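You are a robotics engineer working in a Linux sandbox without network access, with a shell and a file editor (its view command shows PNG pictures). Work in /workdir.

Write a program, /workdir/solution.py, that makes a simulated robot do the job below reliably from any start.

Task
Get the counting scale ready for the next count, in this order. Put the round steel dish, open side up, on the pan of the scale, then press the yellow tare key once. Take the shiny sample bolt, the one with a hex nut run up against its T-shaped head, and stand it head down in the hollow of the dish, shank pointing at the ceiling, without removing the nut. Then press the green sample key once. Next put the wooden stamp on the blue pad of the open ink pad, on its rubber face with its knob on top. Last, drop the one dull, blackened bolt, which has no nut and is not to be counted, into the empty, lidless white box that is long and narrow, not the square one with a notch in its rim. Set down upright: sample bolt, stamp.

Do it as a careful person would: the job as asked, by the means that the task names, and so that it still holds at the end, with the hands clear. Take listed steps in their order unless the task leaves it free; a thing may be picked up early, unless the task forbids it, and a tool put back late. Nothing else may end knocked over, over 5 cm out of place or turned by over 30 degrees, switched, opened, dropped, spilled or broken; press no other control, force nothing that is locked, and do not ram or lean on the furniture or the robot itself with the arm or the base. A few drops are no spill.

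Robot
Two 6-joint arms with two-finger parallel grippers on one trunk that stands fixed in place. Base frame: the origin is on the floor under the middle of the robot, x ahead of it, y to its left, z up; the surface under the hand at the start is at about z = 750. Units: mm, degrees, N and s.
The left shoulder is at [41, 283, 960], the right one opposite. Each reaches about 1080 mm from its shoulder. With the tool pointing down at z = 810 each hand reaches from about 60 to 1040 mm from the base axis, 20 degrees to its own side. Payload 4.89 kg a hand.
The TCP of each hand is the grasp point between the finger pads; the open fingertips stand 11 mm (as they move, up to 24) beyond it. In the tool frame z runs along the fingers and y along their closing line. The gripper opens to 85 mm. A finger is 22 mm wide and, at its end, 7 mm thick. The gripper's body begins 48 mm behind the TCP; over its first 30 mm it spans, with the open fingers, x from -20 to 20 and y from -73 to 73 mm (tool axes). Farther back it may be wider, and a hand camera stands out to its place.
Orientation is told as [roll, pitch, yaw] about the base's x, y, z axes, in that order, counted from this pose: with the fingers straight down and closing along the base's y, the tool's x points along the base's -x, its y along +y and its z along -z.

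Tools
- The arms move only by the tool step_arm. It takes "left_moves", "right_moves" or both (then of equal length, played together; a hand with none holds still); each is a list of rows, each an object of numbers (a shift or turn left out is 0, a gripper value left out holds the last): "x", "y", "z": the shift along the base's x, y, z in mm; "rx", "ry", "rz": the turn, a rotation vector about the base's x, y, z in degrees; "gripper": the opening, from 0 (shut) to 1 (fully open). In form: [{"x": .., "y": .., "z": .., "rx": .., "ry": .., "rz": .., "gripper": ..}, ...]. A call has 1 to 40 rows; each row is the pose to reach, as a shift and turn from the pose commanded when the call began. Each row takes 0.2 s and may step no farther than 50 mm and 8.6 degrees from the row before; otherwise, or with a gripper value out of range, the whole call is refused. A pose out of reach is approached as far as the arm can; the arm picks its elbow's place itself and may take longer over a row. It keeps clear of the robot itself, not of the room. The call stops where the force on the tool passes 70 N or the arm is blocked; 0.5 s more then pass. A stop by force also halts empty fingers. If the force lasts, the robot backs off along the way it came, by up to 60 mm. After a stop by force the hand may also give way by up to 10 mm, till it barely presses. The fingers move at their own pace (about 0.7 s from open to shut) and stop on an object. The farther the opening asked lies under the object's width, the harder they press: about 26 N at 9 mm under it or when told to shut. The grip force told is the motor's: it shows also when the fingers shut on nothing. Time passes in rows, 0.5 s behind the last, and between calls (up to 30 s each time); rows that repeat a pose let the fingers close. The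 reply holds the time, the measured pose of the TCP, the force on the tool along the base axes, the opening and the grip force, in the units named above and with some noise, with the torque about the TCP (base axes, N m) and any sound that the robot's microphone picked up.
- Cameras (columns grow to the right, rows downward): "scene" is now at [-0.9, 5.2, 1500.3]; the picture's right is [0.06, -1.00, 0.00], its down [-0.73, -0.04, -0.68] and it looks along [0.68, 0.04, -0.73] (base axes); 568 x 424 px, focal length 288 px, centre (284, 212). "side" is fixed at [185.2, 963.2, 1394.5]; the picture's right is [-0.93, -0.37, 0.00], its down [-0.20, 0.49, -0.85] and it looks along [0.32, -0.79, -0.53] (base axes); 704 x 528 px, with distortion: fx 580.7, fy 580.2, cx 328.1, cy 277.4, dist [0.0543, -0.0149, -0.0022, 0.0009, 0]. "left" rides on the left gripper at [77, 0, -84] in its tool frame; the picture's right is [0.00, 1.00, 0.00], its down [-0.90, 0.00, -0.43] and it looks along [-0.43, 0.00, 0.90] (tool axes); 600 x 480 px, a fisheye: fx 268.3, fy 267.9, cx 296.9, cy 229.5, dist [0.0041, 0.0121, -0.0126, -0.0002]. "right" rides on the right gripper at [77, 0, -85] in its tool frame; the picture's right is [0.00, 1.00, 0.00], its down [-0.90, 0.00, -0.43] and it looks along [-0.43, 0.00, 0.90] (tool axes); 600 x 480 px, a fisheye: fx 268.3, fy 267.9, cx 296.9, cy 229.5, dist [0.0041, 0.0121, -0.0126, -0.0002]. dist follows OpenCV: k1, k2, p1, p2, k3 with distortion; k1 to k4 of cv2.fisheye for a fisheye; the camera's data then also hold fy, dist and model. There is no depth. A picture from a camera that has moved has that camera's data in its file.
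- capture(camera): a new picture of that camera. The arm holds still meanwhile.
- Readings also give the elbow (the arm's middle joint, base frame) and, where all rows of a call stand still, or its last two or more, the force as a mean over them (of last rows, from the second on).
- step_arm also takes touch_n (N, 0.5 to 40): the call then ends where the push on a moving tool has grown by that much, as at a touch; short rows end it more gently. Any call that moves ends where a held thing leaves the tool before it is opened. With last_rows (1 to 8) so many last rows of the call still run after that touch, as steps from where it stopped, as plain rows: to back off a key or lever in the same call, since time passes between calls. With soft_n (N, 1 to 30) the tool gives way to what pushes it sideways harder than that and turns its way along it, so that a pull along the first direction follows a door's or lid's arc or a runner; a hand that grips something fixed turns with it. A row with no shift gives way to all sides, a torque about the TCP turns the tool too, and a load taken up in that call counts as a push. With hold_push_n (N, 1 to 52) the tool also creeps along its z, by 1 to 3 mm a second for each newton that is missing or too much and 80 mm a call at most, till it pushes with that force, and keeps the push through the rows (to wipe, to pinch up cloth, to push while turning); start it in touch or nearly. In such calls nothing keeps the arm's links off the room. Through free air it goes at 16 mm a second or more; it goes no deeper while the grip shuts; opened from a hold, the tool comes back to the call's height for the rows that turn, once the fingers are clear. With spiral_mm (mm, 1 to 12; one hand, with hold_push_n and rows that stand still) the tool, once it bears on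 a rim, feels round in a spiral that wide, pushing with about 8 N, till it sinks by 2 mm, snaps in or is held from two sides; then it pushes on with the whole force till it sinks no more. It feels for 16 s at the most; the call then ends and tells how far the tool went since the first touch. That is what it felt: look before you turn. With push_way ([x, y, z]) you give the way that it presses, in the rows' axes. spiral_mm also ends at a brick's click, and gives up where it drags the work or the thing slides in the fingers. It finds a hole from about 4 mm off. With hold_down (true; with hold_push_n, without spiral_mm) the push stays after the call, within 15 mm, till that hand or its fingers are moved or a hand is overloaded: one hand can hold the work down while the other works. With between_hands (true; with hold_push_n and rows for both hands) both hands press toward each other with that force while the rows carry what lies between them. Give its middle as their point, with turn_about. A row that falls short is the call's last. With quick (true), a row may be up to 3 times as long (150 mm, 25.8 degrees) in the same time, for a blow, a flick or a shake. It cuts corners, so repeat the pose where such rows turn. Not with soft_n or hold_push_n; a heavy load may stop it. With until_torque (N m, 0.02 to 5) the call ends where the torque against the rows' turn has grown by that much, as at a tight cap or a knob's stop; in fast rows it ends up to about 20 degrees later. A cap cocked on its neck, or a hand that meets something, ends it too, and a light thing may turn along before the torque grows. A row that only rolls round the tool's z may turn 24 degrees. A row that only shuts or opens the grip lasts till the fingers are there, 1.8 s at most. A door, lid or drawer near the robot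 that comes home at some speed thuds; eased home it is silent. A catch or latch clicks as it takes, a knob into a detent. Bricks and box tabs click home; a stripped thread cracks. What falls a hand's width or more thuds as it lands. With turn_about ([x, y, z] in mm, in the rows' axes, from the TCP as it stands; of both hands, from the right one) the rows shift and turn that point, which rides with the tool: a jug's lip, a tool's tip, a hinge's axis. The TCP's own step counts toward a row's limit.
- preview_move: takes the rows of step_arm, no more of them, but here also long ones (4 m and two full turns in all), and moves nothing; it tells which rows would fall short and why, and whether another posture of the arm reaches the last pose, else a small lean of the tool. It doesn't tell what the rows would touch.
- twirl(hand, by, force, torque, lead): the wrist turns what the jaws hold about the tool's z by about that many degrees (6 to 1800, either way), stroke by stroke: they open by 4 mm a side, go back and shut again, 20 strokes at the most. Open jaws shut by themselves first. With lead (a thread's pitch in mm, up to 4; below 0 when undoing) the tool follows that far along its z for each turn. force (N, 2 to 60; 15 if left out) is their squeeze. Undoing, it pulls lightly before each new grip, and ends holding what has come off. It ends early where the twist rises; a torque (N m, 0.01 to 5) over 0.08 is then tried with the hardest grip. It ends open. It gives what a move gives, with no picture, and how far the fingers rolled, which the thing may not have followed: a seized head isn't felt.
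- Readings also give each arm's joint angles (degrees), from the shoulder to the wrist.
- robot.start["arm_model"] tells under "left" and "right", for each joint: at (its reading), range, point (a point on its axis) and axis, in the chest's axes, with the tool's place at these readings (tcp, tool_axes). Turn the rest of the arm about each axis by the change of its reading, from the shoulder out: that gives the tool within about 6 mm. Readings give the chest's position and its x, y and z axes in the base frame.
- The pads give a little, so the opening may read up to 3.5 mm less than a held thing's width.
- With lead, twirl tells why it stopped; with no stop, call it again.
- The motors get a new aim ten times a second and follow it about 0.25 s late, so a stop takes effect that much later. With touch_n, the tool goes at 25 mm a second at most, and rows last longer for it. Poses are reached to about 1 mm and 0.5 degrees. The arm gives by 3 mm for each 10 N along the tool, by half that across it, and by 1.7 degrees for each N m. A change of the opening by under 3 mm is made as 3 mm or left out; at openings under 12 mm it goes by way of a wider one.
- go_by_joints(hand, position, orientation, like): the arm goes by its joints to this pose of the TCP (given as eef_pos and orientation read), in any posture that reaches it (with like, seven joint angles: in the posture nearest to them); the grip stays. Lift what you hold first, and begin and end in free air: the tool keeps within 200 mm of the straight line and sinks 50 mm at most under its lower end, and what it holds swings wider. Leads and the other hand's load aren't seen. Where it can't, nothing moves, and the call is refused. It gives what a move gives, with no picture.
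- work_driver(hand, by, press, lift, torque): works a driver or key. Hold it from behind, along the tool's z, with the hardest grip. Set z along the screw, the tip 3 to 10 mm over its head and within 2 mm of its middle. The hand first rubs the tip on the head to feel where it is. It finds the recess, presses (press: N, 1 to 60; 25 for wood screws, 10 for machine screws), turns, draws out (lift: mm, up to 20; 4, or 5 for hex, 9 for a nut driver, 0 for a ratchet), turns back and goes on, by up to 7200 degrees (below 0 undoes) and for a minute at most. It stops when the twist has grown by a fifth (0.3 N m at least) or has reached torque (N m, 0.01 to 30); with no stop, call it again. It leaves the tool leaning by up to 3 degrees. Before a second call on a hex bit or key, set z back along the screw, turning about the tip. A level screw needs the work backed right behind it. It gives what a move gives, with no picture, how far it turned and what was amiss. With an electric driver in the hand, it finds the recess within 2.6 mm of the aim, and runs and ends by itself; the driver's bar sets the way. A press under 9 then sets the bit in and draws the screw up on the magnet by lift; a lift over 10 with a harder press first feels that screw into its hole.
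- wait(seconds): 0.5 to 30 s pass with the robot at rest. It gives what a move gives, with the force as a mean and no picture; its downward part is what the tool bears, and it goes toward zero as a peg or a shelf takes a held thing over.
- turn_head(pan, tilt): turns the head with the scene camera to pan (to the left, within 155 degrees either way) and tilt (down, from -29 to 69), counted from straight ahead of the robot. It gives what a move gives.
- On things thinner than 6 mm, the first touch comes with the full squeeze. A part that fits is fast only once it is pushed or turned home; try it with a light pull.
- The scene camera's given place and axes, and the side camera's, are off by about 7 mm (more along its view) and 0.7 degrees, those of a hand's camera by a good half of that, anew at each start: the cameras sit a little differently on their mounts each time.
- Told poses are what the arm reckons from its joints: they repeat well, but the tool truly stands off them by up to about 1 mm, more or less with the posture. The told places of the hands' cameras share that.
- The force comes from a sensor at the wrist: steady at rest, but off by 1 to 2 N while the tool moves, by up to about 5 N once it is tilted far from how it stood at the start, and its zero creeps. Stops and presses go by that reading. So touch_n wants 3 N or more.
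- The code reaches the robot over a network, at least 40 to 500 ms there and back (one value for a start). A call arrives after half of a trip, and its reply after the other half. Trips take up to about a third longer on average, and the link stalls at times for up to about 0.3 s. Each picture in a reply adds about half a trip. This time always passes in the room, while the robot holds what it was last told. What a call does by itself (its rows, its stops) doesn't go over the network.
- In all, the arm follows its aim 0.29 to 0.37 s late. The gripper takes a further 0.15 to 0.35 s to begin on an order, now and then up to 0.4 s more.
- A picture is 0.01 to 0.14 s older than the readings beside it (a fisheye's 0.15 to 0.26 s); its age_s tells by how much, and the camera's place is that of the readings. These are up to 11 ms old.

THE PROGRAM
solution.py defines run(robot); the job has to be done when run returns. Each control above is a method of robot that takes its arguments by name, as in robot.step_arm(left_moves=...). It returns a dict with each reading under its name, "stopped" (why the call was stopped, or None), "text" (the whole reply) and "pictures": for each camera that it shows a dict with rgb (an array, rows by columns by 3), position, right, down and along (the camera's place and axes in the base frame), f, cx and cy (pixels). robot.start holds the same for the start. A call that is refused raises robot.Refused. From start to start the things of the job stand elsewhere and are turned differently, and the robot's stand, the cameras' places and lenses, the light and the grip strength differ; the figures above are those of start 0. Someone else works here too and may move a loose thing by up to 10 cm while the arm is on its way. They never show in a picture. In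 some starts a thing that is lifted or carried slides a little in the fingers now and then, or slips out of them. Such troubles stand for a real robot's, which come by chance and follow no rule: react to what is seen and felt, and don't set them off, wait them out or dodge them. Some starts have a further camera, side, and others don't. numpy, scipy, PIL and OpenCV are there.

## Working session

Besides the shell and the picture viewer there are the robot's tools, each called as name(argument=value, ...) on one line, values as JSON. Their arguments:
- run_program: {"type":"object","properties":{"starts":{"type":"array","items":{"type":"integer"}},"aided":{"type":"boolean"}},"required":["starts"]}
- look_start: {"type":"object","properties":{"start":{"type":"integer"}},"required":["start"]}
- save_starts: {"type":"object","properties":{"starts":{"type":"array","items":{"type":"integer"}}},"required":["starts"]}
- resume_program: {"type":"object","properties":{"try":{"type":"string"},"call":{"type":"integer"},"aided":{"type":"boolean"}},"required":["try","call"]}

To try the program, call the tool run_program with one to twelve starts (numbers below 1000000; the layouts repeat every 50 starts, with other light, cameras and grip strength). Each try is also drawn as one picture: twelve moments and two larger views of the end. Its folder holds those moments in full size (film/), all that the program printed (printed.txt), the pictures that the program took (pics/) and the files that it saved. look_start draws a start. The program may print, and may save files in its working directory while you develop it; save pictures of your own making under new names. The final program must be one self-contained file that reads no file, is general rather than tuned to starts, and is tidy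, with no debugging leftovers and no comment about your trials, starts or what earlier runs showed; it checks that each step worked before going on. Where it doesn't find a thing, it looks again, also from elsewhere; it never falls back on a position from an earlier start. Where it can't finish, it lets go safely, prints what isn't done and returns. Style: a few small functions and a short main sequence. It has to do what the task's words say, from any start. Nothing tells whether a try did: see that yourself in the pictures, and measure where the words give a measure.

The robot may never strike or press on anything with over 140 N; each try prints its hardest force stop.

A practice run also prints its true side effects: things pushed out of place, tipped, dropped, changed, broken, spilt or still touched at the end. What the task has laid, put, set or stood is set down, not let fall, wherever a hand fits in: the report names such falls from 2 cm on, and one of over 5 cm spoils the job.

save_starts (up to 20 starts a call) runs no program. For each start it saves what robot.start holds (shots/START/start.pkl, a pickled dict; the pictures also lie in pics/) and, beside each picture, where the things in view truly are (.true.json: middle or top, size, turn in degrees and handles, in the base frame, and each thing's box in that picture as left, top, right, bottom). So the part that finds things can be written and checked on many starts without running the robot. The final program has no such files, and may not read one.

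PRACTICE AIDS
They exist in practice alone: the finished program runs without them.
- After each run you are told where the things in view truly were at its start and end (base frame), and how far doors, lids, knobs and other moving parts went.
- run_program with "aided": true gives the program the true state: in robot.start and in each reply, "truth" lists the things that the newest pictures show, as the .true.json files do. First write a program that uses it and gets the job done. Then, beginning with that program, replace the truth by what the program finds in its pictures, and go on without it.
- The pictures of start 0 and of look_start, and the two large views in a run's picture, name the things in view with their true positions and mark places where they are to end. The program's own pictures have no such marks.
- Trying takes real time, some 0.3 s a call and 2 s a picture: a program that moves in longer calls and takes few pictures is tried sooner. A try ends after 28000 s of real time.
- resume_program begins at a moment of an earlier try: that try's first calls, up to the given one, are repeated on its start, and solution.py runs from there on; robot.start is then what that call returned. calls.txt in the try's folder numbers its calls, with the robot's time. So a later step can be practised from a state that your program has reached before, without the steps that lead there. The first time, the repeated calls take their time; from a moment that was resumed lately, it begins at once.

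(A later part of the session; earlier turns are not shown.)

```bash
cd /workdir; cat dev/p2_arm.py dev/p3_bench.py
```

```text
# ---------------------------------------------------------------- hands

# Boxes round the hand in the tool's frame: from x, to x, half width in y, from z, to z.
HAND_BOXES = [(-11, 11, 27, -17, 24), (-13, 13, 48, -38, -17), (-20, 20, 70, -105, -38),
              (-56, 0, 17, -125, -86), (60, 100, 15, -120, -87), (-40, 40, 40, -190, -105),
              (-60, 60, 60, -290, -190)]
HAND_POINTS = np.array([point for x0, x1, y, z0, z1 in HAND_BOXES for point in product(
    *(np.linspace(a, b, 2 + (b - a) // 20) for a, b in ((x0, x1), (-y, y), (z0, z1))))])
CAMERA_OFFSET = 77.0


@dataclass
class Pose:
    """The tool: spun about the vertical, then leant so that the fingers point along `lean`."""
    place: np.ndarray
    spin: float = 0.0
    lean: np.ndarray = field(default_factory=lambda: np.zeros(3))

    @property
    def axes(self):
        return turn(np.cross(self.lean, UP), 1) @ turn(UP, self.spin) @ DOWN

    def shifted(self, shift):
        return Pose(self.place + shift, self.spin, self.lean)

    def at(self, z):
        return Pose(at_height(self.place, z), self.spin, self.lean)

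    def by(self, offset):
        """The pose that brings this point of the tool's frame to `place`, in the TCP's stead."""
        return self.shifted(-self.axes @ offset)

    def toward(self, goal, share):
        return Pose(*(a + (b - a) * share for a, b in zip(astuple(self), astuple(goal))))

    def gap(self, goal):
        """The distance to another pose, and the angle at most."""
        angle = abs(goal.spin - self.spin) + np.linalg.norm(goal.lean - self.lean)
        return np.linalg.norm(goal.place - self.place), angle

    def clearance(self, obstacles):
        """The hand's least distance from obstacles that are given as (outline, top)."""
        points = self.place + HAND_POINTS @ self.axes.T
        return min(np.maximum(outside(outline, points), points[:, 2] - top).min() for outline, top in obstacles)


class Hand:
    """One arm with its gripper and camera."""

    def __init__(self, robot, side):
        self.robot, self.side = robot, side
        self.readings = robot.start
        self.mount = np.zeros(6)

    @property
    def pose(self):
        axes = Rotation.from_euler("xyz", self.readings[self.side + "_orientation"], degrees=True).as_matrix() @ DOWN
        lean = heading(bearing(axes[:, 2])) * np.degrees(np.arccos(min(1, -axes[2, 2])))
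        spin = bearing(turn(np.cross(lean, UP), -1) @ -axes[:, 0])
        return Pose(np.array(self.readings[self.side + "_eef_pos"]), spin, lean)

    @property
    def width(self):
        return self.readings[self.side + "_width"]

    def rows(self, goal, step):
        start = self.pose
        distance, angle = start.gap(goal)
        count = int(np.clip(np.ceil(max(distance / step, angle / 7)), 1, 40))
        poses = [start.toward(goal, (i + 1) / count) for i in range(count)]
        moves = [(*(p.place - start.place), *rotation_vector(p.axes @ start.axes.T)) for p in poses]
        return {self.side + "_moves": [dict(zip(("x", "y", "z", "rx", "ry", "rz"), map(float, m))) for m in moves]}

    def go(self, goal, step=40.0):
        """Moves straight to a pose through free air."""
        self.readings = self.robot.step_arm(**self.rows(goal, step))
        distance, angle = self.pose.gap(goal)
        if self.readings["stopped"] or distance > 8 or angle > 5:
            raise Trouble(self.readings["stopped"] or f"the {self.side} hand fell short of its goal")

    def feel(self, goal, force=4.0, step=2.0):
        """Moves slowly toward a pose, and tells whether it touched something on the way."""
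        self.readings = self.robot.step_arm(**self.rows(goal, step), touch_n=force)
        return bool(self.readings["stopped"])

    def reaches(self, goal):
        return "fall short" not in self.robot.preview_move(**self.rows(goal, 40))["text"]

    def travel(self, goal, height=TRAVEL, step=40.0):
        """Goes to a pose; a long way is made no lower than `height`, and a long reach straight ahead."""
        if apart(self.pose.place, goal.place) > 20 or self.pose.gap(goal)[1] > 15:
            if self.pose.place[2] < height - 5:
                self.go(self.pose.at(height), step)
            above = goal.at(max(goal.place[2], height))
            near, far = sorted((self.pose, above), key=lambda pose: pose.place[0])
            if far.place[0] > FAR > near.place[0]:
                self.go(Pose(np.array([near.place[0], far.place[1], near.place[2]]), far.spin, far.lean), step)
            if goal.place[2] < height:
                self.go(above, step)
        self.go(goal, step)

    def park(self):
        """Draws the hand back toward the robot, then up and out to its own side."""
        aside = np.array([420.0, 560.0 if self.side == "left" else -560.0, BENCH + 400])
        if apart(self.pose.place, aside) > 20:
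            back = np.array([min(self.pose.place[0], aside[0]), self.pose.place[1], aside[2]])
            self.go(Pose(back))
            self.go(Pose(aside))

    def grip(self, opening):
        self.readings = self.robot.step_arm(**{self.side + "_moves": [{"gripper": opening}]})

    def rest(self):
        self.readings = self.robot.wait(seconds=0.5)

    def look(self):
        self.rest()
        return View(self.robot.capture(camera=self.side)["pictures"][self.side], self.mount)

    def calibrate(self, scale):
        """Corrects the camera's mount so that pictures from several poses agree on the keys."""
        side = 1 if self.side == "left" else -1
        sights = []
        for x, y, z, spin in ((40, 170, 300, -30), (40, 140, 300, 90), (120, 140, 220, 90),
                              (120, 140, 160, 0), (120, 140, 120, -30), (40, 140, 120, 0)):
            self.travel(Pose(scale.point((x, side * y - 40), KEY_TOP + z), scale.yaw + side * spin), KEY_TOP + 120)
            view = View(self.look().picture)
            keys = find_keys(view, scale.place, 160)
            if keys is not None:
                sights.append((view.picture, view.project(keys)))
                scale = scale_from(keys)
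        if len(sights) < 4:
            raise Trouble(f"the {self.side} camera does not see the keys")

        def errors(guess):
            keys = np.c_[guess[6:].reshape(3, 2), np.full(3, KEY_TOP)]
            misses = [View(picture, guess[:6]).project(keys) - pixels for picture, pixels in sights]
            return np.r_[np.ravel(misses), guess[:6] / (10, 10, 20, 1, 1, 1)]

        fit = least_squares(errors, np.r_[np.zeros(6), scale.points(list(KEYS.values())).ravel()], loss="soft_l1")
        if np.std(fit.fun) > 1.5:
            raise Trouble("the pictures of the keys disagree")
        self.mount = fit.x[:6]
        return scale_from(np.c_[fit.x[6:].reshape(3, 2), np.full(3, KEY_TOP)])


# ---------------------------------------------------------------- the bench

@dataclass(eq=False)
class Thing:
    """A loose thing: its look, the score that counts as a clear sight of it, and the room it takes."""
    name: str
    shape: Shape
    clear: float
    footprint: np.ndarray
    height: float


BOLT = Shape([rectangle(7, 22, 25), rectangle(50, 9.5, -3.5)], 6, 360, "steel", halo=2.5)
BARE_SHANK = Shape([rectangle(40, 9.5)], 0, 180)
SAMPLE = Thing("sample bolt", BOLT, 0.40, rectangle(BOLT_LENGTH, 22), 15)
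REJECT = Thing("blackened bolt", BOLT, 0.55, rectangle(BOLT_LENGTH, 22), 10)
DISH = Thing("dish", Shape([circle(DISH_RADIUS - 0.5)], DISH_HEIGHT), 0.50, circle(DISH_RADIUS), DISH_HEIGHT)
STAMP = Thing("stamp", Shape([rectangle(*STAMP_SIZE)], 20, 180, "brown"), 0.60, rectangle(*STAMP_SIZE), 78)
PAD = Thing("ink pad", Shape([rectangle(100, 62)], PAD_HEIGHT, 180, "blue"), 0.50, rectangle(112, 215), 16)
BOX = Thing("long white box", Shape([rectangle(*BOX_SIZE)], BOX_HEIGHT, 180, "brown", 10), 0.55,
            rectangle(215, 210), 140)


class Bench:
    """What is known of the bench: the scale's frame, the cartons, and where each thing was last seen."""

    def __init__(self):
        self.scale = None
        self.cartons = []
        self.seen = {}

    @property
    def pan(self):
        return Found(self.scale.point(PAN_MIDDLE, PAN_TOP), self.scale.yaw)

    @property
    def scale_outline(self):
        return self.pan.points(rectangle(*SCALE_SIZE, (PAN_SIZE[0] - SCALE_SIZE[0]) / 2))

    def obstacles(self, but=None):
        """All that the hand must keep clear of, as (outline, top)."""
        things = [(f.points(t.footprint), f.place[2] + t.height) for t, f in self.seen.items() if t is not but]
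        return [(self.scale_outline, PAN_TOP), *things, *((outline, np.inf) for outline in self.cartons)]

    def faces(self, thing):
        """The level faces that the thing may rest on, as (outline, height, outlines that cover it)."""
        faces = [(WORK_AREA, BENCH, [self.scale_outline, *self.cartons])]
        if thing is DISH:
            faces.append((self.pan.points(rectangle(*PAN_SIZE)), PAN_TOP, []))
        if thing is SAMPLE:
            floor = self.seen[DISH].points(circle(60))
            faces += [(self.pan.points(rectangle(*PAN_SIZE)), PAN_TOP, [floor]), (floor, PAN_TOP + DISH_FLOOR, [])]
        if thing is STAMP and PAD in self.seen:
            pad = self.seen[PAD].points(rectangle(*PAD_SIZE))
            faces[0][2].append(pad)
            faces.append((pad, BENCH + PAD_HEIGHT, []))
        return faces

    def spot(self, view, thing, middle, half, share=0.6):
        """Where within `half` of `middle` the thing matches with this share of a clear score, the best first."""
        found = []
        for outline, z, covers in self.faces(thing):
            low = np.maximum(outline.min(axis=0), np.subtract(middle[:2], half))
            high = np.minimum(outline.max(axis=0), np.add(middle[:2], half))
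            if (high > low).all():
                found += [f for f in locate(view, thing.shape, at_height((low + high) / 2, z), (high - low) / 2, 4)
                          if f.score > share * thing.clear and within(outline, f.place)
                          and not any(within(cover, f.place) for cover in covers)]
        return sorted(found, key=lambda f: -f.score)

    def is_it(self, view, thing, found):
        """Whether a close view confirms the thing; a fainter sight will do near its last place."""
        near = thing in self.seen and apart(found.place, self.seen[thing].place) < 120
        if found.score < thing.clear * (0.65 if near else 1):
            return False
        if thing is SAMPLE:
            return found.place[2] > BENCH or has_nut(view, found)
        return thing is not REJECT or (is_dull(view, found) and not has_nut(view, found))

    def free_place(self):
        """The roomiest place on the bench beside the scale."""
        places = [self.scale.point(p, BENCH) for p in product((170, 110, 50), range(290, 600, 50))]
        room = np.min([outside(outline, places) for outline, _ in self.obstacles(SAMPLE)], axis=0)
        return places[np.minimum(room, 110).argmax()]
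```

```bash
cd /workdir; cat dev/p4_job.py
```

```text
# ---------------------------------------------------------------- looking, taking, setting down

class Worker:
    """The robot at the bench."""

    def __init__(self, robot):
        self.robot = robot
        self.left, self.right = Hand(robot, "left"), Hand(robot, "right")
        self.bench = Bench()
        self.held = None
        self.done = set()
        self.key_force = 10.0

    def roomiest(self, poses, but=None, enough=20.0, back=0.0):
        """The first pose in reach with enough room round the hand, or else the one with the most."""
        obstacles = self.bench.obstacles(but)
        ranked = sorted(poses, key=lambda pose: -min(pose.clearance(obstacles), enough))
        for pose in ranked:
            if pose.clearance(obstacles) > -5 and self.left.reaches(pose.by((0, 0, back))):
                return pose
        raise Trouble("the hand has no room or no reach there")

    def look_around(self, pan):
        """A picture from the head, with both hands out of the way."""
        self.right.park()
        self.left.park()
        self.robot.turn_head(pan=pan, tilt=42)
        self.robot.wait(seconds=0.5)
        return View(self.robot.capture(camera="scene")["pictures"]["scene"])

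    def look_down(self, point, z):
        """A picture from the left hand, with the camera above a point or, far out, leaning toward it."""
        if point[0] > FAR:
            poses = [Pose(at_height(point, z) - 30 * lean / np.linalg.norm(lean), bearing(lean), lean)
                     for lean in outward_leans(point)]
        else:
            poses = [Pose(at_height(point, z) + CAMERA_OFFSET * heading(spin), spin) for spin in (0, 45, -45, 90, 120)]
        self.left.travel(self.roomiest(poses))
        return self.left.look()

    def lookouts(self, thing):
        """Views to search for the thing, each with the middle and the half size of the area to search."""
        if thing in self.bench.seen:
            place = self.bench.seen[thing].place
            yield self.look_down(place, BENCH + 280), place, 140
        if thing is not BOX:
            for x, y in product((110, 200), (280, 600, 80)):
                place = self.bench.scale.point((x, y))
                yield self.look_down(place, BENCH + 300), place, (190, 240)
        if thing.shape is not BOLT:
            for pan in (20, -10):
                yield self.look_around(pan), WORK_AREA.mean(axis=0), np.ptp(WORK_AREA, axis=0) / 2

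    def find(self, thing):
        """Looks for the thing from one place after another, and confirms it from close by."""
        for i, (view, middle, half) in enumerate(self.lookouts(thing)):
            for rough in self.bench.spot(view, thing, middle, half)[:3]:
                with suppress(Trouble):
                    aside = 30 * heading(120 * i) * (i > 1)
                    close = self.look_down(rough.place + aside, rough.place[2] + thing.shape.height + 150)
                    for found in self.bench.spot(close, thing, rough.place, 45):
                        if self.bench.is_it(close, thing, found):
                            self.bench.seen[thing] = found
                            return found
        raise Trouble(f"the {thing.name} is not to be seen")

    def close_in(self, thing, aim, back, height=TRAVEL):
        """Hovers `back` short of the pose `aim(place of the thing)` until the thing is seen to stay put."""
        for _ in range(4):
            before = self.bench.seen[thing]
            self.left.travel(aim(before).by((0, 0, back)), height)
            now = self.bench.spot(self.left.look(), thing, before.place, 20, 0.4)
            turned = thing.shape.period and now and abs(wrap(now[0].yaw - before.yaw, thing.shape.period))
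            if now and apart(now[0].place, before.place) < 6 and turned < 8:
                self.bench.seen[thing] = now[0]
                return aim(now[0])
            self.find(thing)
        raise Trouble(f"the {thing.name} is not where it was seen")

    def take(self, thing, aim, back, width):
        """Grasps the thing and checks its width between the fingers."""
        hand = self.left
        hand.grip((width + 22) / 85)
        grasp = self.close_in(thing, aim, back)
        hand.go(grasp.by((0, 0, min(back, 45))))
        if hand.feel(grasp, step=2.5):
            if hand.pose.gap(grasp)[0] > 5:
                raise Trouble(f"the fingers met something at the {thing.name}")
            hand.go(hand.pose.shifted(2 * UP))
        hand.grip(0)
        self.held = Hold(thing, self.bench.seen[thing], hand.pose, width)
        self.check_hold()
        return self.held

    def check_hold(self):
        width = self.held.width
        if not 0.55 * width < self.left.width < 1.3 * width + 1.5:
            raise Trouble(f"the {self.held.thing.name} is not properly between the fingers")

    def carry(self, *poses, step=25.0):
        for pose in poses:
            self.left.go(pose, step)
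            self.check_hold()

    def set_down(self, pose, found):
        """Lowers the held thing till it rests, which should be at about this pose, and lets go."""
        self.carry(pose.shifted(22 * UP), step=12)
        touched = self.left.feel(pose.shifted(-14 * UP), force=3.5, step=1.0)
        self.check_hold()
        if not touched or self.left.pose.place[2] > pose.place[2] + 10:
            raise Trouble(f"the {self.held.thing.name} did not come to rest where it should")
        self.release(found)

    def release(self, found):
        """Opens the fingers and backs off; the thing is now expected at `found`."""
        self.left.grip((self.held.width + 22) / 85)
        self.bench.seen[self.held.thing] = found
        self.held = None
        self.left.go(self.left.pose.by((0, 0, 60)), step=12)

    def recover(self):
        """After a mishap: puts back what is still held, and takes both hands up."""
        hand, held = self.left, self.held
        hand.rest()
        if held and hand.width > 2.5:
            with suppress(Trouble):
                if apart(hand.pose.place, held.grasp.place) > 10:
                    hand.travel(held.grasp.shifted(20 * UP), hand.pose.place[2] + 20, step=25)
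            hand.feel(hand.pose.at(min(held.grasp.place[2], BENCH + 25)), step=1.5)
        if held:
            self.release(held.carried_to(hand.pose))
        for hand in (self.left, self.right):
            hand.rest()
            hand.go(hand.pose.at(max(hand.pose.place[2], TRAVEL)))
        self.right.park()


@dataclass
class Hold:
    """A thing in the left hand: where it lay, the grasp, and its width between the fingers."""
    thing: Thing
    lay: Found
    grasp: Pose
    width: float

    def offset(self, point):
        """A point of the thing as it lay, in the tool's frame."""
        return (point - self.grasp.place) @ self.grasp.axes

    def carried_to(self, pose):
        """Where on the bench the thing is with the hand at this pose."""
        place = pose.place + pose.axes @ self.offset(self.lay.place)
        return Found(at_height(place, self.lay.place[2]), self.lay.yaw + pose.spin - self.grasp.spin)

    def pose_for(self, goal):
        """The hand's pose that has the thing at `goal`, turned only about the vertical."""
        change = goal.yaw - self.lay.yaw
        pose = Pose(goal.place, wrap(self.grasp.spin + change), turn(UP, change) @ self.grasp.lean)
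        return pose.by(self.offset(self.lay.place))


def outward_leans(point):
    return [lean * heading(bearing(point - SHOULDER)) for lean in (25, 32, 40)]


def spins(yaw, period=180, limit=115):
    """The wrist's spins that line up with a yaw, the smallest first."""
    return sorted((s for s in wrap(yaw + np.arange(0, 360, period)) if abs(s) <= limit), key=abs)


# ---------------------------------------------------------------- the steps

def get_bearings(worker):
    """Finds the scale and the larger things with the head, and calibrates the hands' cameras on the keys."""
    bench = worker.bench
    for pan in (5, -25, 30):
        view = worker.look_around(pan)
        keys = find_keys(view, (500, 0), (300, 700))
        if keys is not None:
            break
    else:
        raise Trouble("the scale is not to be seen")
    bench.scale, bench.cartons = scale_from(keys), find_cartons(view)
    for thing in (DISH, PAD, STAMP, BOX):
        middle, half = ((950, 200), (250, 500)) if thing is BOX else ((500, 250), (230, 450))
        for found in bench.spot(view, thing, middle, half)[:1]:
            bench.seen[thing] = found
    worker.right.grip(0)
    for hand in (worker.right, worker.left):
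        bench.scale = hand.calibrate(bench.scale)
        worker.right.park()
    worker.find(STAMP)
    worker.done.add("bearings")


def dish_is_on_pan(worker):
    dish = worker.find(DISH)
    return dish.place[2] == PAN_TOP and apart(dish.place, worker.bench.pan.place) < 14


def put_dish_on_pan(worker):
    """Pinches the wall of the dish, and sets it down with the hand on the side of the displays."""
    pan, hand = worker.bench.pan, worker.left

    def pinch(dish, side):
        rim = dish.place + (DISH_RADIUS - 2) * heading(side) + (DISH_HEIGHT + 1) * UP
        return Pose(rim, side - 90, -DISH_FLARE * heading(side))

    sides = pan.yaw + 90 + np.array(sorted(range(-105, 76, 15), key=abs))
    held = worker.take(DISH, lambda dish: worker.roomiest([pinch(dish, s) for s in sides], DISH), 35, 4.8)
    goal, lifted = pinch(pan, pan.yaw + 90), PAN_TOP + DISH_HEIGHT + 26
    for pose in (held.grasp.at(lifted), goal.at(lifted)):
        worker.carry(pose, step=20)
        middle = hand.pose.place + hand.pose.axes @ held.offset(held.lay.place)
        dish = locate(hand.look(), DISH.shape, middle, 20)[0]
        if dish.score < 0.3 * DISH.clear:
            raise Trouble("the dish hangs askew")
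    worker.set_down(goal.shifted(at_height(pan.place - dish.place, 0)), pan)


def press(worker, colour):
    """Presses a key with the right hand; it counts if it clicks or the displays change."""
    bench, hand = worker.bench, worker.right
    worker.left.travel(Pose(bench.scale.point((130, 420), BENCH + 250)))
    for back in (130, 40, 40):
        before = bench.scale
        hand.travel(Pose(before.point(KEYS[colour], KEY_TOP + FINGERTIPS + back), before.yaw))
        view = hand.look()
        keys = find_keys(view, before.place, 200)
        if keys is not None:
            bench.scale = scale_from(keys)
            if back < 100 and apart(bench.scale.place, before.place) < 4:
                break
    else:
        raise Trouble(f"the {colour} key is not to be seen")
    hover = hand.pose
    tips_on_key = Pose(bench.scale.point(KEYS[colour], KEY_TOP + FINGERTIPS), bench.scale.yaw)
    hand.go(tips_on_key.shifted(6 * UP))
    hand.feel(tips_on_key.shifted(-(8 + 0.4 * worker.key_force) * UP), worker.key_force, step=1.0)
    if "click" in hand.readings["text"]:
        worker.done.add(colour)
    hand.go(hover)
    displays = [[bench.scale.point((x, y)) for y in range(25, 135)] for x in range(-12, 12)]
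    old, new = (v.sample(displays)[0].mean(axis=2) for v in (view, hand.look()))
    if np.mean(np.abs(old / old.mean() - new / new.mean()) > 0.35) > 0.02:
        worker.done.add(colour)
    if colour not in worker.done:
        worker.key_force = min(40.0, 1.7 * worker.key_force)
    hand.park()


def sample_stands(worker):
    """Whether two slanting views, from different sides, show the bolt upright where it was put."""
    if "stood" in worker.done:
        foot = worker.bench.seen[SAMPLE].place
        scores = []
        for side in (90, 150, 40):
            way = -heading(worker.bench.scale.yaw + side)
            worker.left.travel(Pose(foot - 60 * way + 125 * UP, bearing(way), 35 * way))
            view = worker.left.look().tipped(foot + (BOLT_LENGTH - 20) * UP)
            scores.append(match(view, BARE_SHANK, np.zeros(3), 8, 0.7, np.arange(-4, 5, 2))[0].score)
        if np.median(scores) > 0.3:
            return True
        worker.done.remove("stood")
    return False


def tips_just_over(pose, ground, half_gap=0.0):
    """The pose at the height where the lowest corner of the fingertips just clears the ground."""
    corners = np.array(list(product((-11, 11), (-half_gap, half_gap), [FINGERTIPS]))) @ pose.axes.T
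    return pose.at(ground + 1.8 - corners[:, 2].min())


def slanting_grasp(bolt):
    """A grasp on the shank from behind, slanting enough to turn the bolt upright afterward."""
    pose = Pose(bolt.point((-10, 0)), wrap(bolt.yaw - 180), SLANT * heading(bolt.yaw))
    return tips_just_over(pose.by((0, 0, 17)), bolt.place[2])


def take_bolt_from_above(worker, thing):
    def aim(bolt):
        outward = heading(bearing(bolt.place - SHOULDER))
        poses = [Pose(bolt.point((-2, 0)), spin, lean * outward) for lean in (0, 7) for spin in spins(bolt.yaw)]
        return worker.roomiest([tips_just_over(p.by((0, 0, 18)), bolt.place[2], 18) for p in poses], thing, 8, 85)

    return worker.take(thing, aim, 85, SHANK)


def lay_sample_out(worker):
    """Moves the sample bolt to a free place, head away from the scale, where the slanting grasp fits."""
    worker.find(REJECT)
    goal = Found(worker.bench.free_place(), worker.bench.scale.yaw + 90)
    held = take_bolt_from_above(worker, SAMPLE)
    pose = held.pose_for(goal)
    lifted = PAN_TOP + DISH_HEIGHT + 45
    worker.carry(held.grasp.at(lifted), pose.at(lifted))
    worker.set_down(pose, goal)


def stand_sample_in_dish(worker):
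    bench = worker.bench

    def aim(bolt):
        grasp = slanting_grasp(bolt)
        if bolt.place[2] > BENCH or abs(grasp.spin) > 125 or grasp.clearance(bench.obstacles(SAMPLE)) < 5:
            raise Cramped
        return grasp

    worker.find(SAMPLE)
    try:
        held = worker.take(SAMPLE, aim, 70, SHANK)
    except Cramped:
        return lay_sample_out(worker)
    head = held.offset(held.lay.point((BOLT_LENGTH / 2, 0)) + 9.5 * UP)
    way = heading(bench.scale.yaw - 90)

    def upright(dish):
        return Pose(dish.place + DISH_FLOOR * UP, bearing(way), (90 + BOLT_SLOPE - SLANT) * way).by(head)

    lifted = PAN_TOP + DISH_HEIGHT + 70
    worker.carry(held.grasp.at(lifted), step=15)
    worker.carry(upright(bench.seen[DISH]).at(lifted))
    worker.set_down(upright(bench.seen[DISH]), Found(bench.seen[DISH].place + DISH_FLOOR * UP))
    worker.done.add("stood")


def stamp_is_on_pad(worker):
    pad, stamp = worker.find(PAD), worker.find(STAMP)
    corners = stamp.points(STAMP.footprint)
    return stamp.place[2] > BENCH and outside(pad.points(rectangle(*PAD_SIZE)), corners).max() < 0


def put_stamp_on_pad(worker):
    def grasp(stamp):
        return worker.roomiest([Pose(stamp.place + KNOB * UP, spin) for spin in spins(stamp.yaw)], STAMP)

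    def over(pad):
        spin = min(spins(pad.yaw), key=lambda s: abs(s - held.grasp.spin))
        return Pose(pad.place + (PAD_HEIGHT + KNOB) * UP, spin)

    held = worker.take(STAMP, grasp, 45, 29)
    lifted = BENCH + PAD_HEIGHT + KNOB + 22
    worker.carry(held.grasp.at(lifted), step=10)
    pose = worker.close_in(PAD, over, 22, lifted)
    worker.set_down(pose, Found(pose.place - KNOB * UP, pose.spin))


def reject_is_in_box(worker):
    if "dropped" not in worker.done:
        return False
    box = worker.find(BOX)
    inside = box.points(rectangle(*BOX_SIZE) * 0.95)
    for shift in ((0, 0), (40, 0), (-30, 25), (0, -30)):
        view = worker.look_down(box.point(shift), BENCH + 200)
        for bolt in locate(view, BOLT, box.place + 3 * UP, BOX_SIZE[0] / 2, 4):
            if bolt.score > 0.5 and within(inside, bolt.place):
                return True
    if within(inside, worker.bench.seen[REJECT].place):
        raise Trouble("the blackened bolt is not to be seen in the box")
    worker.done.remove("dropped")
    return False


def drop_reject_in_box(worker):
    """Lets the bolt go at the level of the rim, where only the fingers can reach into the box."""
    def over(box):
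        place = box.place + (BOX_HEIGHT + 20) * UP
        poses = (Pose(place - 10 * lean / np.linalg.norm(lean), bearing(lean), lean) for lean in outward_leans(place))
        return next((pose for pose in poses if worker.left.reaches(pose)), Pose(place))

    worker.find(BOX)
    worker.find(REJECT)
    held = take_bolt_from_above(worker, REJECT)
    worker.carry(held.grasp.at(TRAVEL - 20), step=15)
    pose = worker.close_in(BOX, over, 90, TRAVEL - 20)
    worker.check_hold()
    if worker.left.feel(pose, step=5):
        raise Trouble("the hand met something at the box")
    worker.release(worker.bench.seen[BOX])
    worker.done.add("dropped")


STEPS = [
    ("finding the scale", lambda worker: "bearings" in worker.done, get_bearings),
    ("putting the dish on the pan", dish_is_on_pan, put_dish_on_pan),
    ("pressing the tare key", lambda worker: "yellow" in worker.done, lambda worker: press(worker, "yellow")),
    ("standing the sample bolt in the dish", sample_stands, stand_sample_in_dish),
    ("pressing the sample key", lambda worker: "green" in worker.done, lambda worker: press(worker, "green")),
    ("putting the stamp on the ink pad", stamp_is_on_pad, put_stamp_on_pad),
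    ("dropping the blackened bolt into the box", reject_is_in_box, drop_reject_in_box),
]


def achieve(worker, is_done, act):
    """Acts until a look shows that the step is done, recovering after each mishap."""
    for tries_left in range(7, -1, -1):
        try:
            if is_done(worker):
                return True
            if tries_left:
                act(worker)
        except (Trouble, worker.robot.Refused) as trouble:
            print("Trouble:", trouble)
            with suppress(Trouble, worker.robot.Refused):
                worker.recover()
    return False


def run(robot):
    worker = Worker(robot)
    for i, (_, is_done, act) in enumerate(STEPS):
        if not achieve(worker, is_done, act):
            print("Not done:", "; ".join(name for name, _, _ in STEPS[i:]))
            break
    else:
        print("All steps are done.")
    for hand in (worker.left, worker.right):
        with suppress(Trouble, robot.Refused):
            hand.park()
```

```bash
cd /workdir; cat dev/harness.py; cat dev/lib.py dev/lp.py dev/ed.py
```

```text
# ======================= development harness
import pickle as _pk, time as _t, sys as _sys
_run = run
FAULT = {}
def run(robot):
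    notes=[]; log=[]; T={}; W=[None]; clock=[0]; rel=[None]
    NAMES={'dish':'steel parts dish','sample bolt':'sample bolt','blackened bolt':'blackened t-bolt','stamp':'rubber stamp','ink pad':'ink pad top','long white box':'oblong lidless box'}
    def note(*a): notes.append('%5.0f '%clock[0]+' '.join(str(x) for x in a))
    def C(t): return np.array(t.get('centre',t.get('top')))
    np.set_printoptions(precision=1,suppress=True)
    def upd(r):
        clock[0]=r.get('clock',clock[0]); w=W[0]
        held=NAMES[w.held.thing.name] if w and w.held else None
        for t in r.get('truth',[]):
            n=t['name']+(' top' if 'top' in t else '')
            if n in T and n!=held and (n in NAMES.values() or n=='counting scale') and (np.linalg.norm(C(t)-C(T[n]))>2.5 or abs(t.get('tilt',0)-T[n].get('tilt',0))>4):
                note('TRUE-MOVED',n,C(T[n]),T[n]['yaw'],'->',C(t),t['yaw'],'tilt',t.get('tilt'),'hand',r.get('left_eef_pos'))
            T[n]=t
            if n==held and 'left_eef_pos' in r and r['left_width']<w.held.width+8:
                A=Rotation.from_euler('xyz',r['left_orientation'],degrees=True).as_matrix()@DOWN; q=(C(t)-r['left_eef_pos'])@A
                if rel[0] is not None and np.linalg.norm(q-rel[0])>2: note('TRUE-SLID',n,q-rel[0],'at',C(t),'tilt',t['tilt'],'w',r['left_width'])
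                if rel[0] is None or np.linalg.norm(q-rel[0])>2: rel[0]=q
        if not held: rel[0]=None
    class P:
        start=robot.start; Refused=robot.Refused
        def __getattr__(s,n):
            def f(**k):
                r=getattr(robot,n)(**k); upd(r)
                if n=='capture':
                    fr=_sys._getframe(1); names=[]
                    while fr: names.append(fr.f_code.co_name); fr=fr.f_back
                    c=k['camera']; m=np.zeros(6) if c=='scene' else getattr(W[0],c).mount
                    if 'calibrate' not in names: log.append(('/'.join(x for x in names[:6] if x not in('look','<genexpr>','run','achieve','<lambda>','<module>')),r['pictures'][c],m.copy(),dict(T)))
                elif n=='step_arm':
                    heard=[l for l in r['text'].split('\n') if 'heard' in l]
                    if (heard and 'click' not in heard[0]) or (r['stopped'] and 'as much as' not in r['stopped']): note('STOP',r['stopped'] and r['stopped'][:110],heard,r['left_eef_pos'],r['left_width'])
                elif n=='preview_move' and 'short' in r['text']: note('PREVIEW',r['text'][:200])
                return r
            return f
    def wrapm(cls,name,after):
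        old=getattr(cls,name)
        def new(s,*a,**k):
            out=old(s,*a,**k); after(s,out,*a); return out
        setattr(cls,name,new)
    def err(thing,f):
        t=T.get(NAMES[thing.name])
        if not t: return '%s %s %.0f s%.2f'%(thing.name,f.place,f.yaw,f.score)
        off={'blackened bolt':180,'long white box':90}.get(thing.name,0)
        return '%s err %s a%.0f z%.0f s%.2f'%(thing.name,(f.place-C(t))[:2],wrap(f.yaw-t['yaw']-off,thing.shape.period or 1e-9),f.place[2],f.score)
    wrapm(Worker,'__init__',lambda s,o,*a:W.__setitem__(0,s))
    wrapm(Worker,'find',lambda s,o,t:note('find',err(t,o),'pic',len(log)-1))
    wrapm(Worker,'close_in',lambda s,o,t,*a:note('hover',err(t,s.bench.seen[t]),'spin %.0f room %.0f'%(o.spin,o.clearance(s.bench.obstacles(t)))))
    wrapm(Worker,'take',lambda s,o,t,*a:note('took',t.name,s.left.width))
    wrapm(Hand,'feel',lambda s,o,g,*a:note('feel',s.side,o,s.pose.place-g.place,'click'*('click' in s.readings['text'])))
    wrapm(Hand,'calibrate',lambda s,o,*a:note('cal',s.side,s.mount))
    g=globals(); oldl=g['locate']; oldm=g['match']
    def loc(*a):
        o=oldl(*a); n=_sys._getframe(1).f_code.co_name
        if n in('put_dish_on_pan','reject_is_in_box'): note(n,[((f.place-a[2])[:2].round().tolist(),round(f.score,2)) for f in o])
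        return o
    def mat(*a):
        o=oldm(*a); n=_sys._getframe(1).f_code.co_name
        if n=='sample_stands': note(n,o[0].place,o[0].yaw,'%.2f'%o[0].score,'true tilt',T.get('sample bolt',{}).get('tilt'),'pic',len(log)-1)
        return o
    g['locate']=loc; g['match']=mat
    g['print']=lambda *a:(note('PRINT',*a),_sys.stdout.write(' '.join(map(str,a))[:150]+'\n'))
    exec(INJECT,{**g,**locals()})
    t0=_t.process_time(); upd(robot.start)
    try: _run(P())
    finally:
        note('cpu %.0f'%(_t.process_time()-t0))
        open('notes.txt','w').write('\n'.join(notes)+'\n'); _pk.dump(log,open('log.pkl','wb'))
exec(''.join(open('/workdir/dev/'+f).read() for f in ('p0_head.py','p1_see.py','p2_arm.py','p3_bench.py','p4_job.py')))
import pickle,glob,sys,time
from cam import sheet
np.set_printoptions(precision=1,suppress=True,linewidth=200)
def logs(pat):
    for d in sorted(glob.glob('/workdir/runs/'+pat)):
        try: yield d.split('/')[-1],pickle.load(open(d+'/log.pkl','rb'))
        except FileNotFoundError: pass
def C(T,n): t=T[n]; return np.array(t.get('centre',t.get('top')))
# lp.py RUN ncols width idx...
from lib import *
run,log=next(logs(sys.argv[1]+'*')); w=int(sys.argv[3]); ims=[]
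for i in map(int,sys.argv[4:]):
    im=cv2.resize(log[i][1]['rgb'],(w,w*4//5),interpolation=cv2.INTER_AREA if w<600 else cv2.INTER_CUBIC); cv2.putText(im,'%d %s'%(i,log[i][0][:40]),(3,14),0,.45,(255,255,0),1); ims.append(im)
sheet(ims,int(sys.argv[2]),'m0.png')
def sub(f,a,b,n=1):
    s=open('/workdir/dev/'+f).read()
    assert s.count(a)>=1,(f,a)
    assert n!=1 or s.count(a)==1,('many',f,a)
    open('/workdir/dev/'+f,'w').write(s.replace(a,b))
def between(f,a,b,new):
    s=open('/workdir/dev/'+f).read(); i=s.index(a); j=s.index(b,i) if b else len(s)
    open('/workdir/dev/'+f,'w').write(s[:i]+new+s[j:])
```

```bash
cd /workdir; for s in 121 123 122; do echo == $s; cut -c1-220 runs/012_start$s/notes.txt; done
```

```text
== 121
   35 cal right [ 0.6  5.1 -7.4 -0.1  0.5 -0.2]
   62 cal left [-1.2  2.8  4.8 -0.   0.  -0.1]
   71 find stamp err [1.4 0.2] a0 z750 s0.91 pic 2
   78 find dish err [ 0.5 -0.5] a0 z750 s0.68 pic 4
   85 hover dish err [ 1.2 -2.7] a0 z750 s0.42 spin 0 room 27
   90 feel left False [ 0.2 -0.  -0.9] 
   91 took dish 4.8
   94 put_dish_on_pan [([2.0, -4.0], 0.37)]
   99 put_dish_on_pan [([2.0, -3.0], 0.32)]
  106 feel left True [ 0.1 -0.2 12.9] 
  117 find dish err [ 0.4 -0.1] a0 z812 s0.61 pic 9
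  131 feel right True [ 0.9  0.3 10.3] click
  154 find sample bolt err [-0.  -0.8] a-1 z750 s0.58 pic 15
  166 hover sample bolt err [-0.   1.2] a-1 z750 s0.50 spin -91 room 16
  171 feel left False [ 0.2 -1.   0.7] 
  173 took sample bolt 10.0
  187 feel left True [ 0.4  0.1 11.7] 
  194 sample_stands [-2.8 -0.7  0. ] 2.0 0.42 true tilt 0 pic 17
  199 sample_stands [ 6.3 -1.4  0. ] 4.0 0.32 true tilt 0 pic 18
  205 sample_stands [4.2 1.4 0. ] -2.0 0.62 true tilt 0 pic 19
  222 feel right True [-0.1  0.4 10.3] click
  236 find ink pad err [2.  0.9] a0 z750 s0.98 pic 24
  244 find stamp err [1.4 0.2] a0 z750 s0.91 pic 26
  252 hover stamp err [ 1.4 -0.8] a0 z750 s0.78 spin -60 room 84
  258 feel left False [-0.1  0.4  0.2] 
  259 took stamp 28.3
  265 hover ink pad err [0.8 0.9] a-1 z750 s0.57 spin 10 room 153
  272 feel left True [-0.2  0.4 14.2] 
  282 find ink pad err [0.8 0.9] a0 z750 s0.77 pic 30
  289 find stamp err [1.8 0.4] a0 z764 s0.81 pic 32
  300 find long white box err [-1.  -1.1] a0 z750 s0.77 pic 34
  313 find blackened bolt err [ 1.1 -0.4] a0 z750 s0.77 pic 36
  315 PRINT Trouble: the hand has no room or no reach there
  329 find long white box err [ 1.5 -2.4] a1 z750 s0.77 pic 38
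  340 find blackened bolt err [ 1.4 -0.9] a0 z750 s0.76 pic 40
  342 PRINT Trouble: the hand has no room or no reach there
  356 find long white box err [ 0.2 -2.4] a0 z750 s0.78 pic 42
  367 find blackened bolt err [1.5 0.1] a-1 z750 s0.76 pic 44
  368 PRINT Trouble: the hand has no room or no reach there
  383 find long white box err [ 1.5 -2.4] a1 z750 s0.77 pic 46
  394 find blackened bolt err [ 1.6 -0.4] a0 z750 s0.78 pic 48
  395 PRINT Trouble: the hand has no room or no reach there
  410 find long white box err [ 0.2 -2.4] a0 z750 s0.78 pic 50
  420 find blackened bolt err [1.2 0.6] a0 z750 s0.76 pic 52
  422 PRINT Trouble: the hand has no room or no reach there
  436 find long white box err [ 0.2 -2.4] a0 z750 s0.78 pic 54
  447 find blackened bolt err [ 1.4 -0. ] a1 z750 s0.76 pic 56
  449 PRINT Trouble: the hand has no room or no reach there
  464 find long white box err [ 1.5 -2.4] a0 z750 s0.78 pic 58
  474 find blackened bolt err [ 1.5 -0.1] a0 z750 s0.76 pic 60
  476 PRINT Trouble: the hand has no room or no reach there
  481 PRINT Not done: dropping the blackened bolt into the box
  486 cpu 39
== 123
   40 cal right [-1.1 -6.5 -1.3 -0.2  0.1  0.1]
   71 cal left [ 0.5  0.2 -0.9 -0.1  0.3 -0.1]
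   71 PRINT Trouble: the hand has no room or no reach there
  114 cal right [-0.  -5.5 -1.  -0.  -0.  -0.1]
  145 cal left [ 0.8  0.1 -0.9 -0.1  0.2 -0.1]
  145 PRINT Trouble: the hand has no room or no reach there
  188 cal right [-0.8 -5.8 -0.4 -0.   0.   0.3]
  220 cal left [ 0.2  0.5 -1.2 -0.   0.3  0. ]
  220 PRINT Trouble: the hand has no room or no reach there
  263 cal right [-0.8 -6.  -1.2 -0.1  0.1  0.1]
  294 cal left [ 0.8  0.5 -0.6 -0.   0.2 -0.1]
  303 find stamp err [0.1 0.5] a1 z750 s0.70 pic 5
  313 find dish err [-0.5  0.6] a0 z750 s0.65 pic 7
  321 hover dish err [ 0.2 -2.2] a0 z750 s0.41 spin -0 room 46
  326 feel left False [-0.1 -0.3  0.2] 
  328 took dish 4.8
  331 put_dish_on_pan [([-1.0, -2.0], 0.35)]
  336 put_dish_on_pan [([-2.0, -2.0], 0.31)]
  344 feel left True [ 0.3  0.7 13.1] 
  355 find dish err [-0.3  0.6] a0 z812 s0.64 pic 12
  371 feel right True [ 0.   0.1 10.8] click
  397 find sample bolt err [ 0.8 -0.2] a2 z750 s0.54 pic 18
  409 hover sample bolt err [-0.7  0.8] a-1 z750 s0.43 spin -91 room 13
  416 feel left False [-0.6  0.5 -0.1] 
  418 took sample bolt 10.0
  432 feel left True [ 0.6  0.1 11.8] 
  440 sample_stands [ 7.  -1.4  0. ] 2.0 0.51 true tilt 0 pic 20
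  445 sample_stands [ 4.9 -1.4  0. ] 2.0 0.44 true tilt 0 pic 21
  452 sample_stands [4.9 0.  0. ] 2.0 0.59 true tilt 0 pic 22
  472 feel right True [ 0.2  0.5 10.6] click
  487 find ink pad err [-0.2  1.2] a0 z750 s0.98 pic 27
  497 find stamp err [0.2 0.5] a0 z750 s0.84 pic 29
  505 hover stamp err [0.7 0.5] a-1 z750 s0.73 spin 33 room 65
  512 feel left False [ 0.5 -0.3 -0.1] 
  514 took stamp 28.4
  519 hover ink pad err [-2.5  1.2] a0 z750 s0.56 spin -11 room 97
  526 feel left True [ 0.1 -0.4 14.3] 
  538 find ink pad err [0.4 0.6] a0 z750 s0.78 pic 33
  547 find stamp err [-0.2  0.6] a0 z764 s0.78 pic 35
  560 find long white box err [ 0.  -3.9] a0 z750 s0.76 pic 37
  576 find blackened bolt err [0.4 1.4] a0 z750 s0.75 pic 39
  585 hover blackened bolt err [0.4 4.4] a2 z750 s0.71 spin 82 room 49
  592 feel left False [0.6 0.1 0.3] 
  594 took blackened bolt 10.0
  606 hover long white box err [-1.2 -1.5] a0 z750 s0.63 spin -3 room 126
  612 feel left False [-0.2 -0.3 -0.4] 
  613 STOP None ['heard: thud'] [1025.6, 224.8, 869.7] 32.4
  622 find long white box err [ 0.  -3.9] a0 z750 s0.76 pic 43
  626 reject_is_in_box [([-2.0, 4.0], 0.76), ([-66.0, 76.0], 0.44), ([-26.0, 4.0], 0.38), ([4.0, 105.0], 0.31)]
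  626 PRINT All steps are done.
  634 cpu 33
== 122
   38 cal right [ 3.3  2.   0.  -0.2  0.2  0.4]
   69 cal left [-0.9  4.  -9.   0.2  0.4 -0.1]
   78 find stamp err [-0.3 -0.4] a0 z750 s0.92 pic 2
   86 find dish err [-0.4 -0.3] a0 z750 s0.68 pic 4
   94 hover dish err [-1.9  0.4] a0 z750 s0.40 spin 15 room 23
  100 feel left False [-0.2 -0.3 -0.4] 
  101 took dish 5.1
  103 STOP stopped in row 5 (left hand): the held thing left the tool; the commanded pose is now the measured one [] [419.8, 126.8, 880.7] 0.0
  103 PRINT Trouble: stopped in row 5 (left hand): the held thing left the tool; the commanded pose is now the measured one
  104 TRUE-SLID steel parts dish [0.7 2.2 2.3] at [428.  94. 771.] tilt 0 w 0.0
  120 find dish err [-1.  -0.6] a0 z750 s0.64 pic 7
  127 hover dish err [ 0.5 -2. ] a0 z750 s0.44 spin 15 room 24
  132 feel left False [ 0.8  0.3 -0.2] 
  134 took dish 5.1
  137 put_dish_on_pan [([1.0, -2.0], 0.37)]
  142 put_dish_on_pan [([1.0, -1.0], 0.4)]
  149 feel left True [ 0.3 -0.2 13.2] 
  159 find dish err [-0.7  0.2] a-0 z812 s0.73 pic 12
  176 feel right True [ 0.6  0.1 10.1] click
  195 find sample bolt err [-0.5 -0.4] a1 z750 s0.61 pic 17
  208 hover sample bolt err [0.5 0.6] a1 z750 s0.54 spin -89 room 15
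  214 feel left False [ 0.1 -0.2 -0.3] 
  216 took sample bolt 10.0
  230 feel left True [-0.2 -0.4 12.4] 
  237 sample_stands [-2.8  0.   0. ] -2.0 0.42 true tilt 0 pic 19
  242 sample_stands [4.9 0.7 0. ] 2.0 0.45 true tilt 0 pic 20
  249 sample_stands [3.5 0.  0. ] 2.0 0.56 true tilt 0 pic 21
  268 feel right True [-0.5  0.3 10.4] click
  283 find ink pad err [-0.9 -0.2] a0 z750 s0.98 pic 26
  292 find stamp err [ 0.2 -0.4] a0 z750 s0.92 pic 28
  300 hover stamp err [-0.3  0.6] a0 z750 s0.80 spin 38 room 70
  306 feel left False [-0.2 -0.1  0.3] 
  308 took stamp 28.4
  314 hover ink pad err [-2.1  1. ] a0 z750 s0.57 spin -49 room 134
  322 feel left True [-0.3  0.1 14.6] 
  334 find ink pad err [-0.9 -0.7] a0 z750 s0.78 pic 32
  341 find stamp err [-1.   0.4] a0 z764 s0.82 pic 34
  353 find long white box err [-1.9 -1.9] a0 z750 s0.78 pic 36
  367 find blackened bolt err [-0.3  0.6] a0 z750 s0.61 pic 38
  374 hover blackened bolt err [2.7 1.1] a0 z750 s0.70 spin 15 room 113
  381 feel left False [0.1 0.  0.3] 
  382 took blackened bolt 10.0
  392 hover long white box err [-0.7 -1.9] a0 z750 s0.66 spin -1 room 133
  397 feel left False [0.5 0.4 0.3] 
  399 STOP None ['heard: thud'] [1026.7, 274.5, 870.4] 32.4
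  407 find long white box err [-1.9 -1.9] a0 z750 s0.77 pic 42
  410 reject_is_in_box [([4.0, 2.0], 0.73), ([-60.0, 78.0], 0.51), ([-30.0, 104.0], 0.46), ([2.0, 108.0], 0.41)]
  410 PRINT All steps are done.
  418 cpu 25
```

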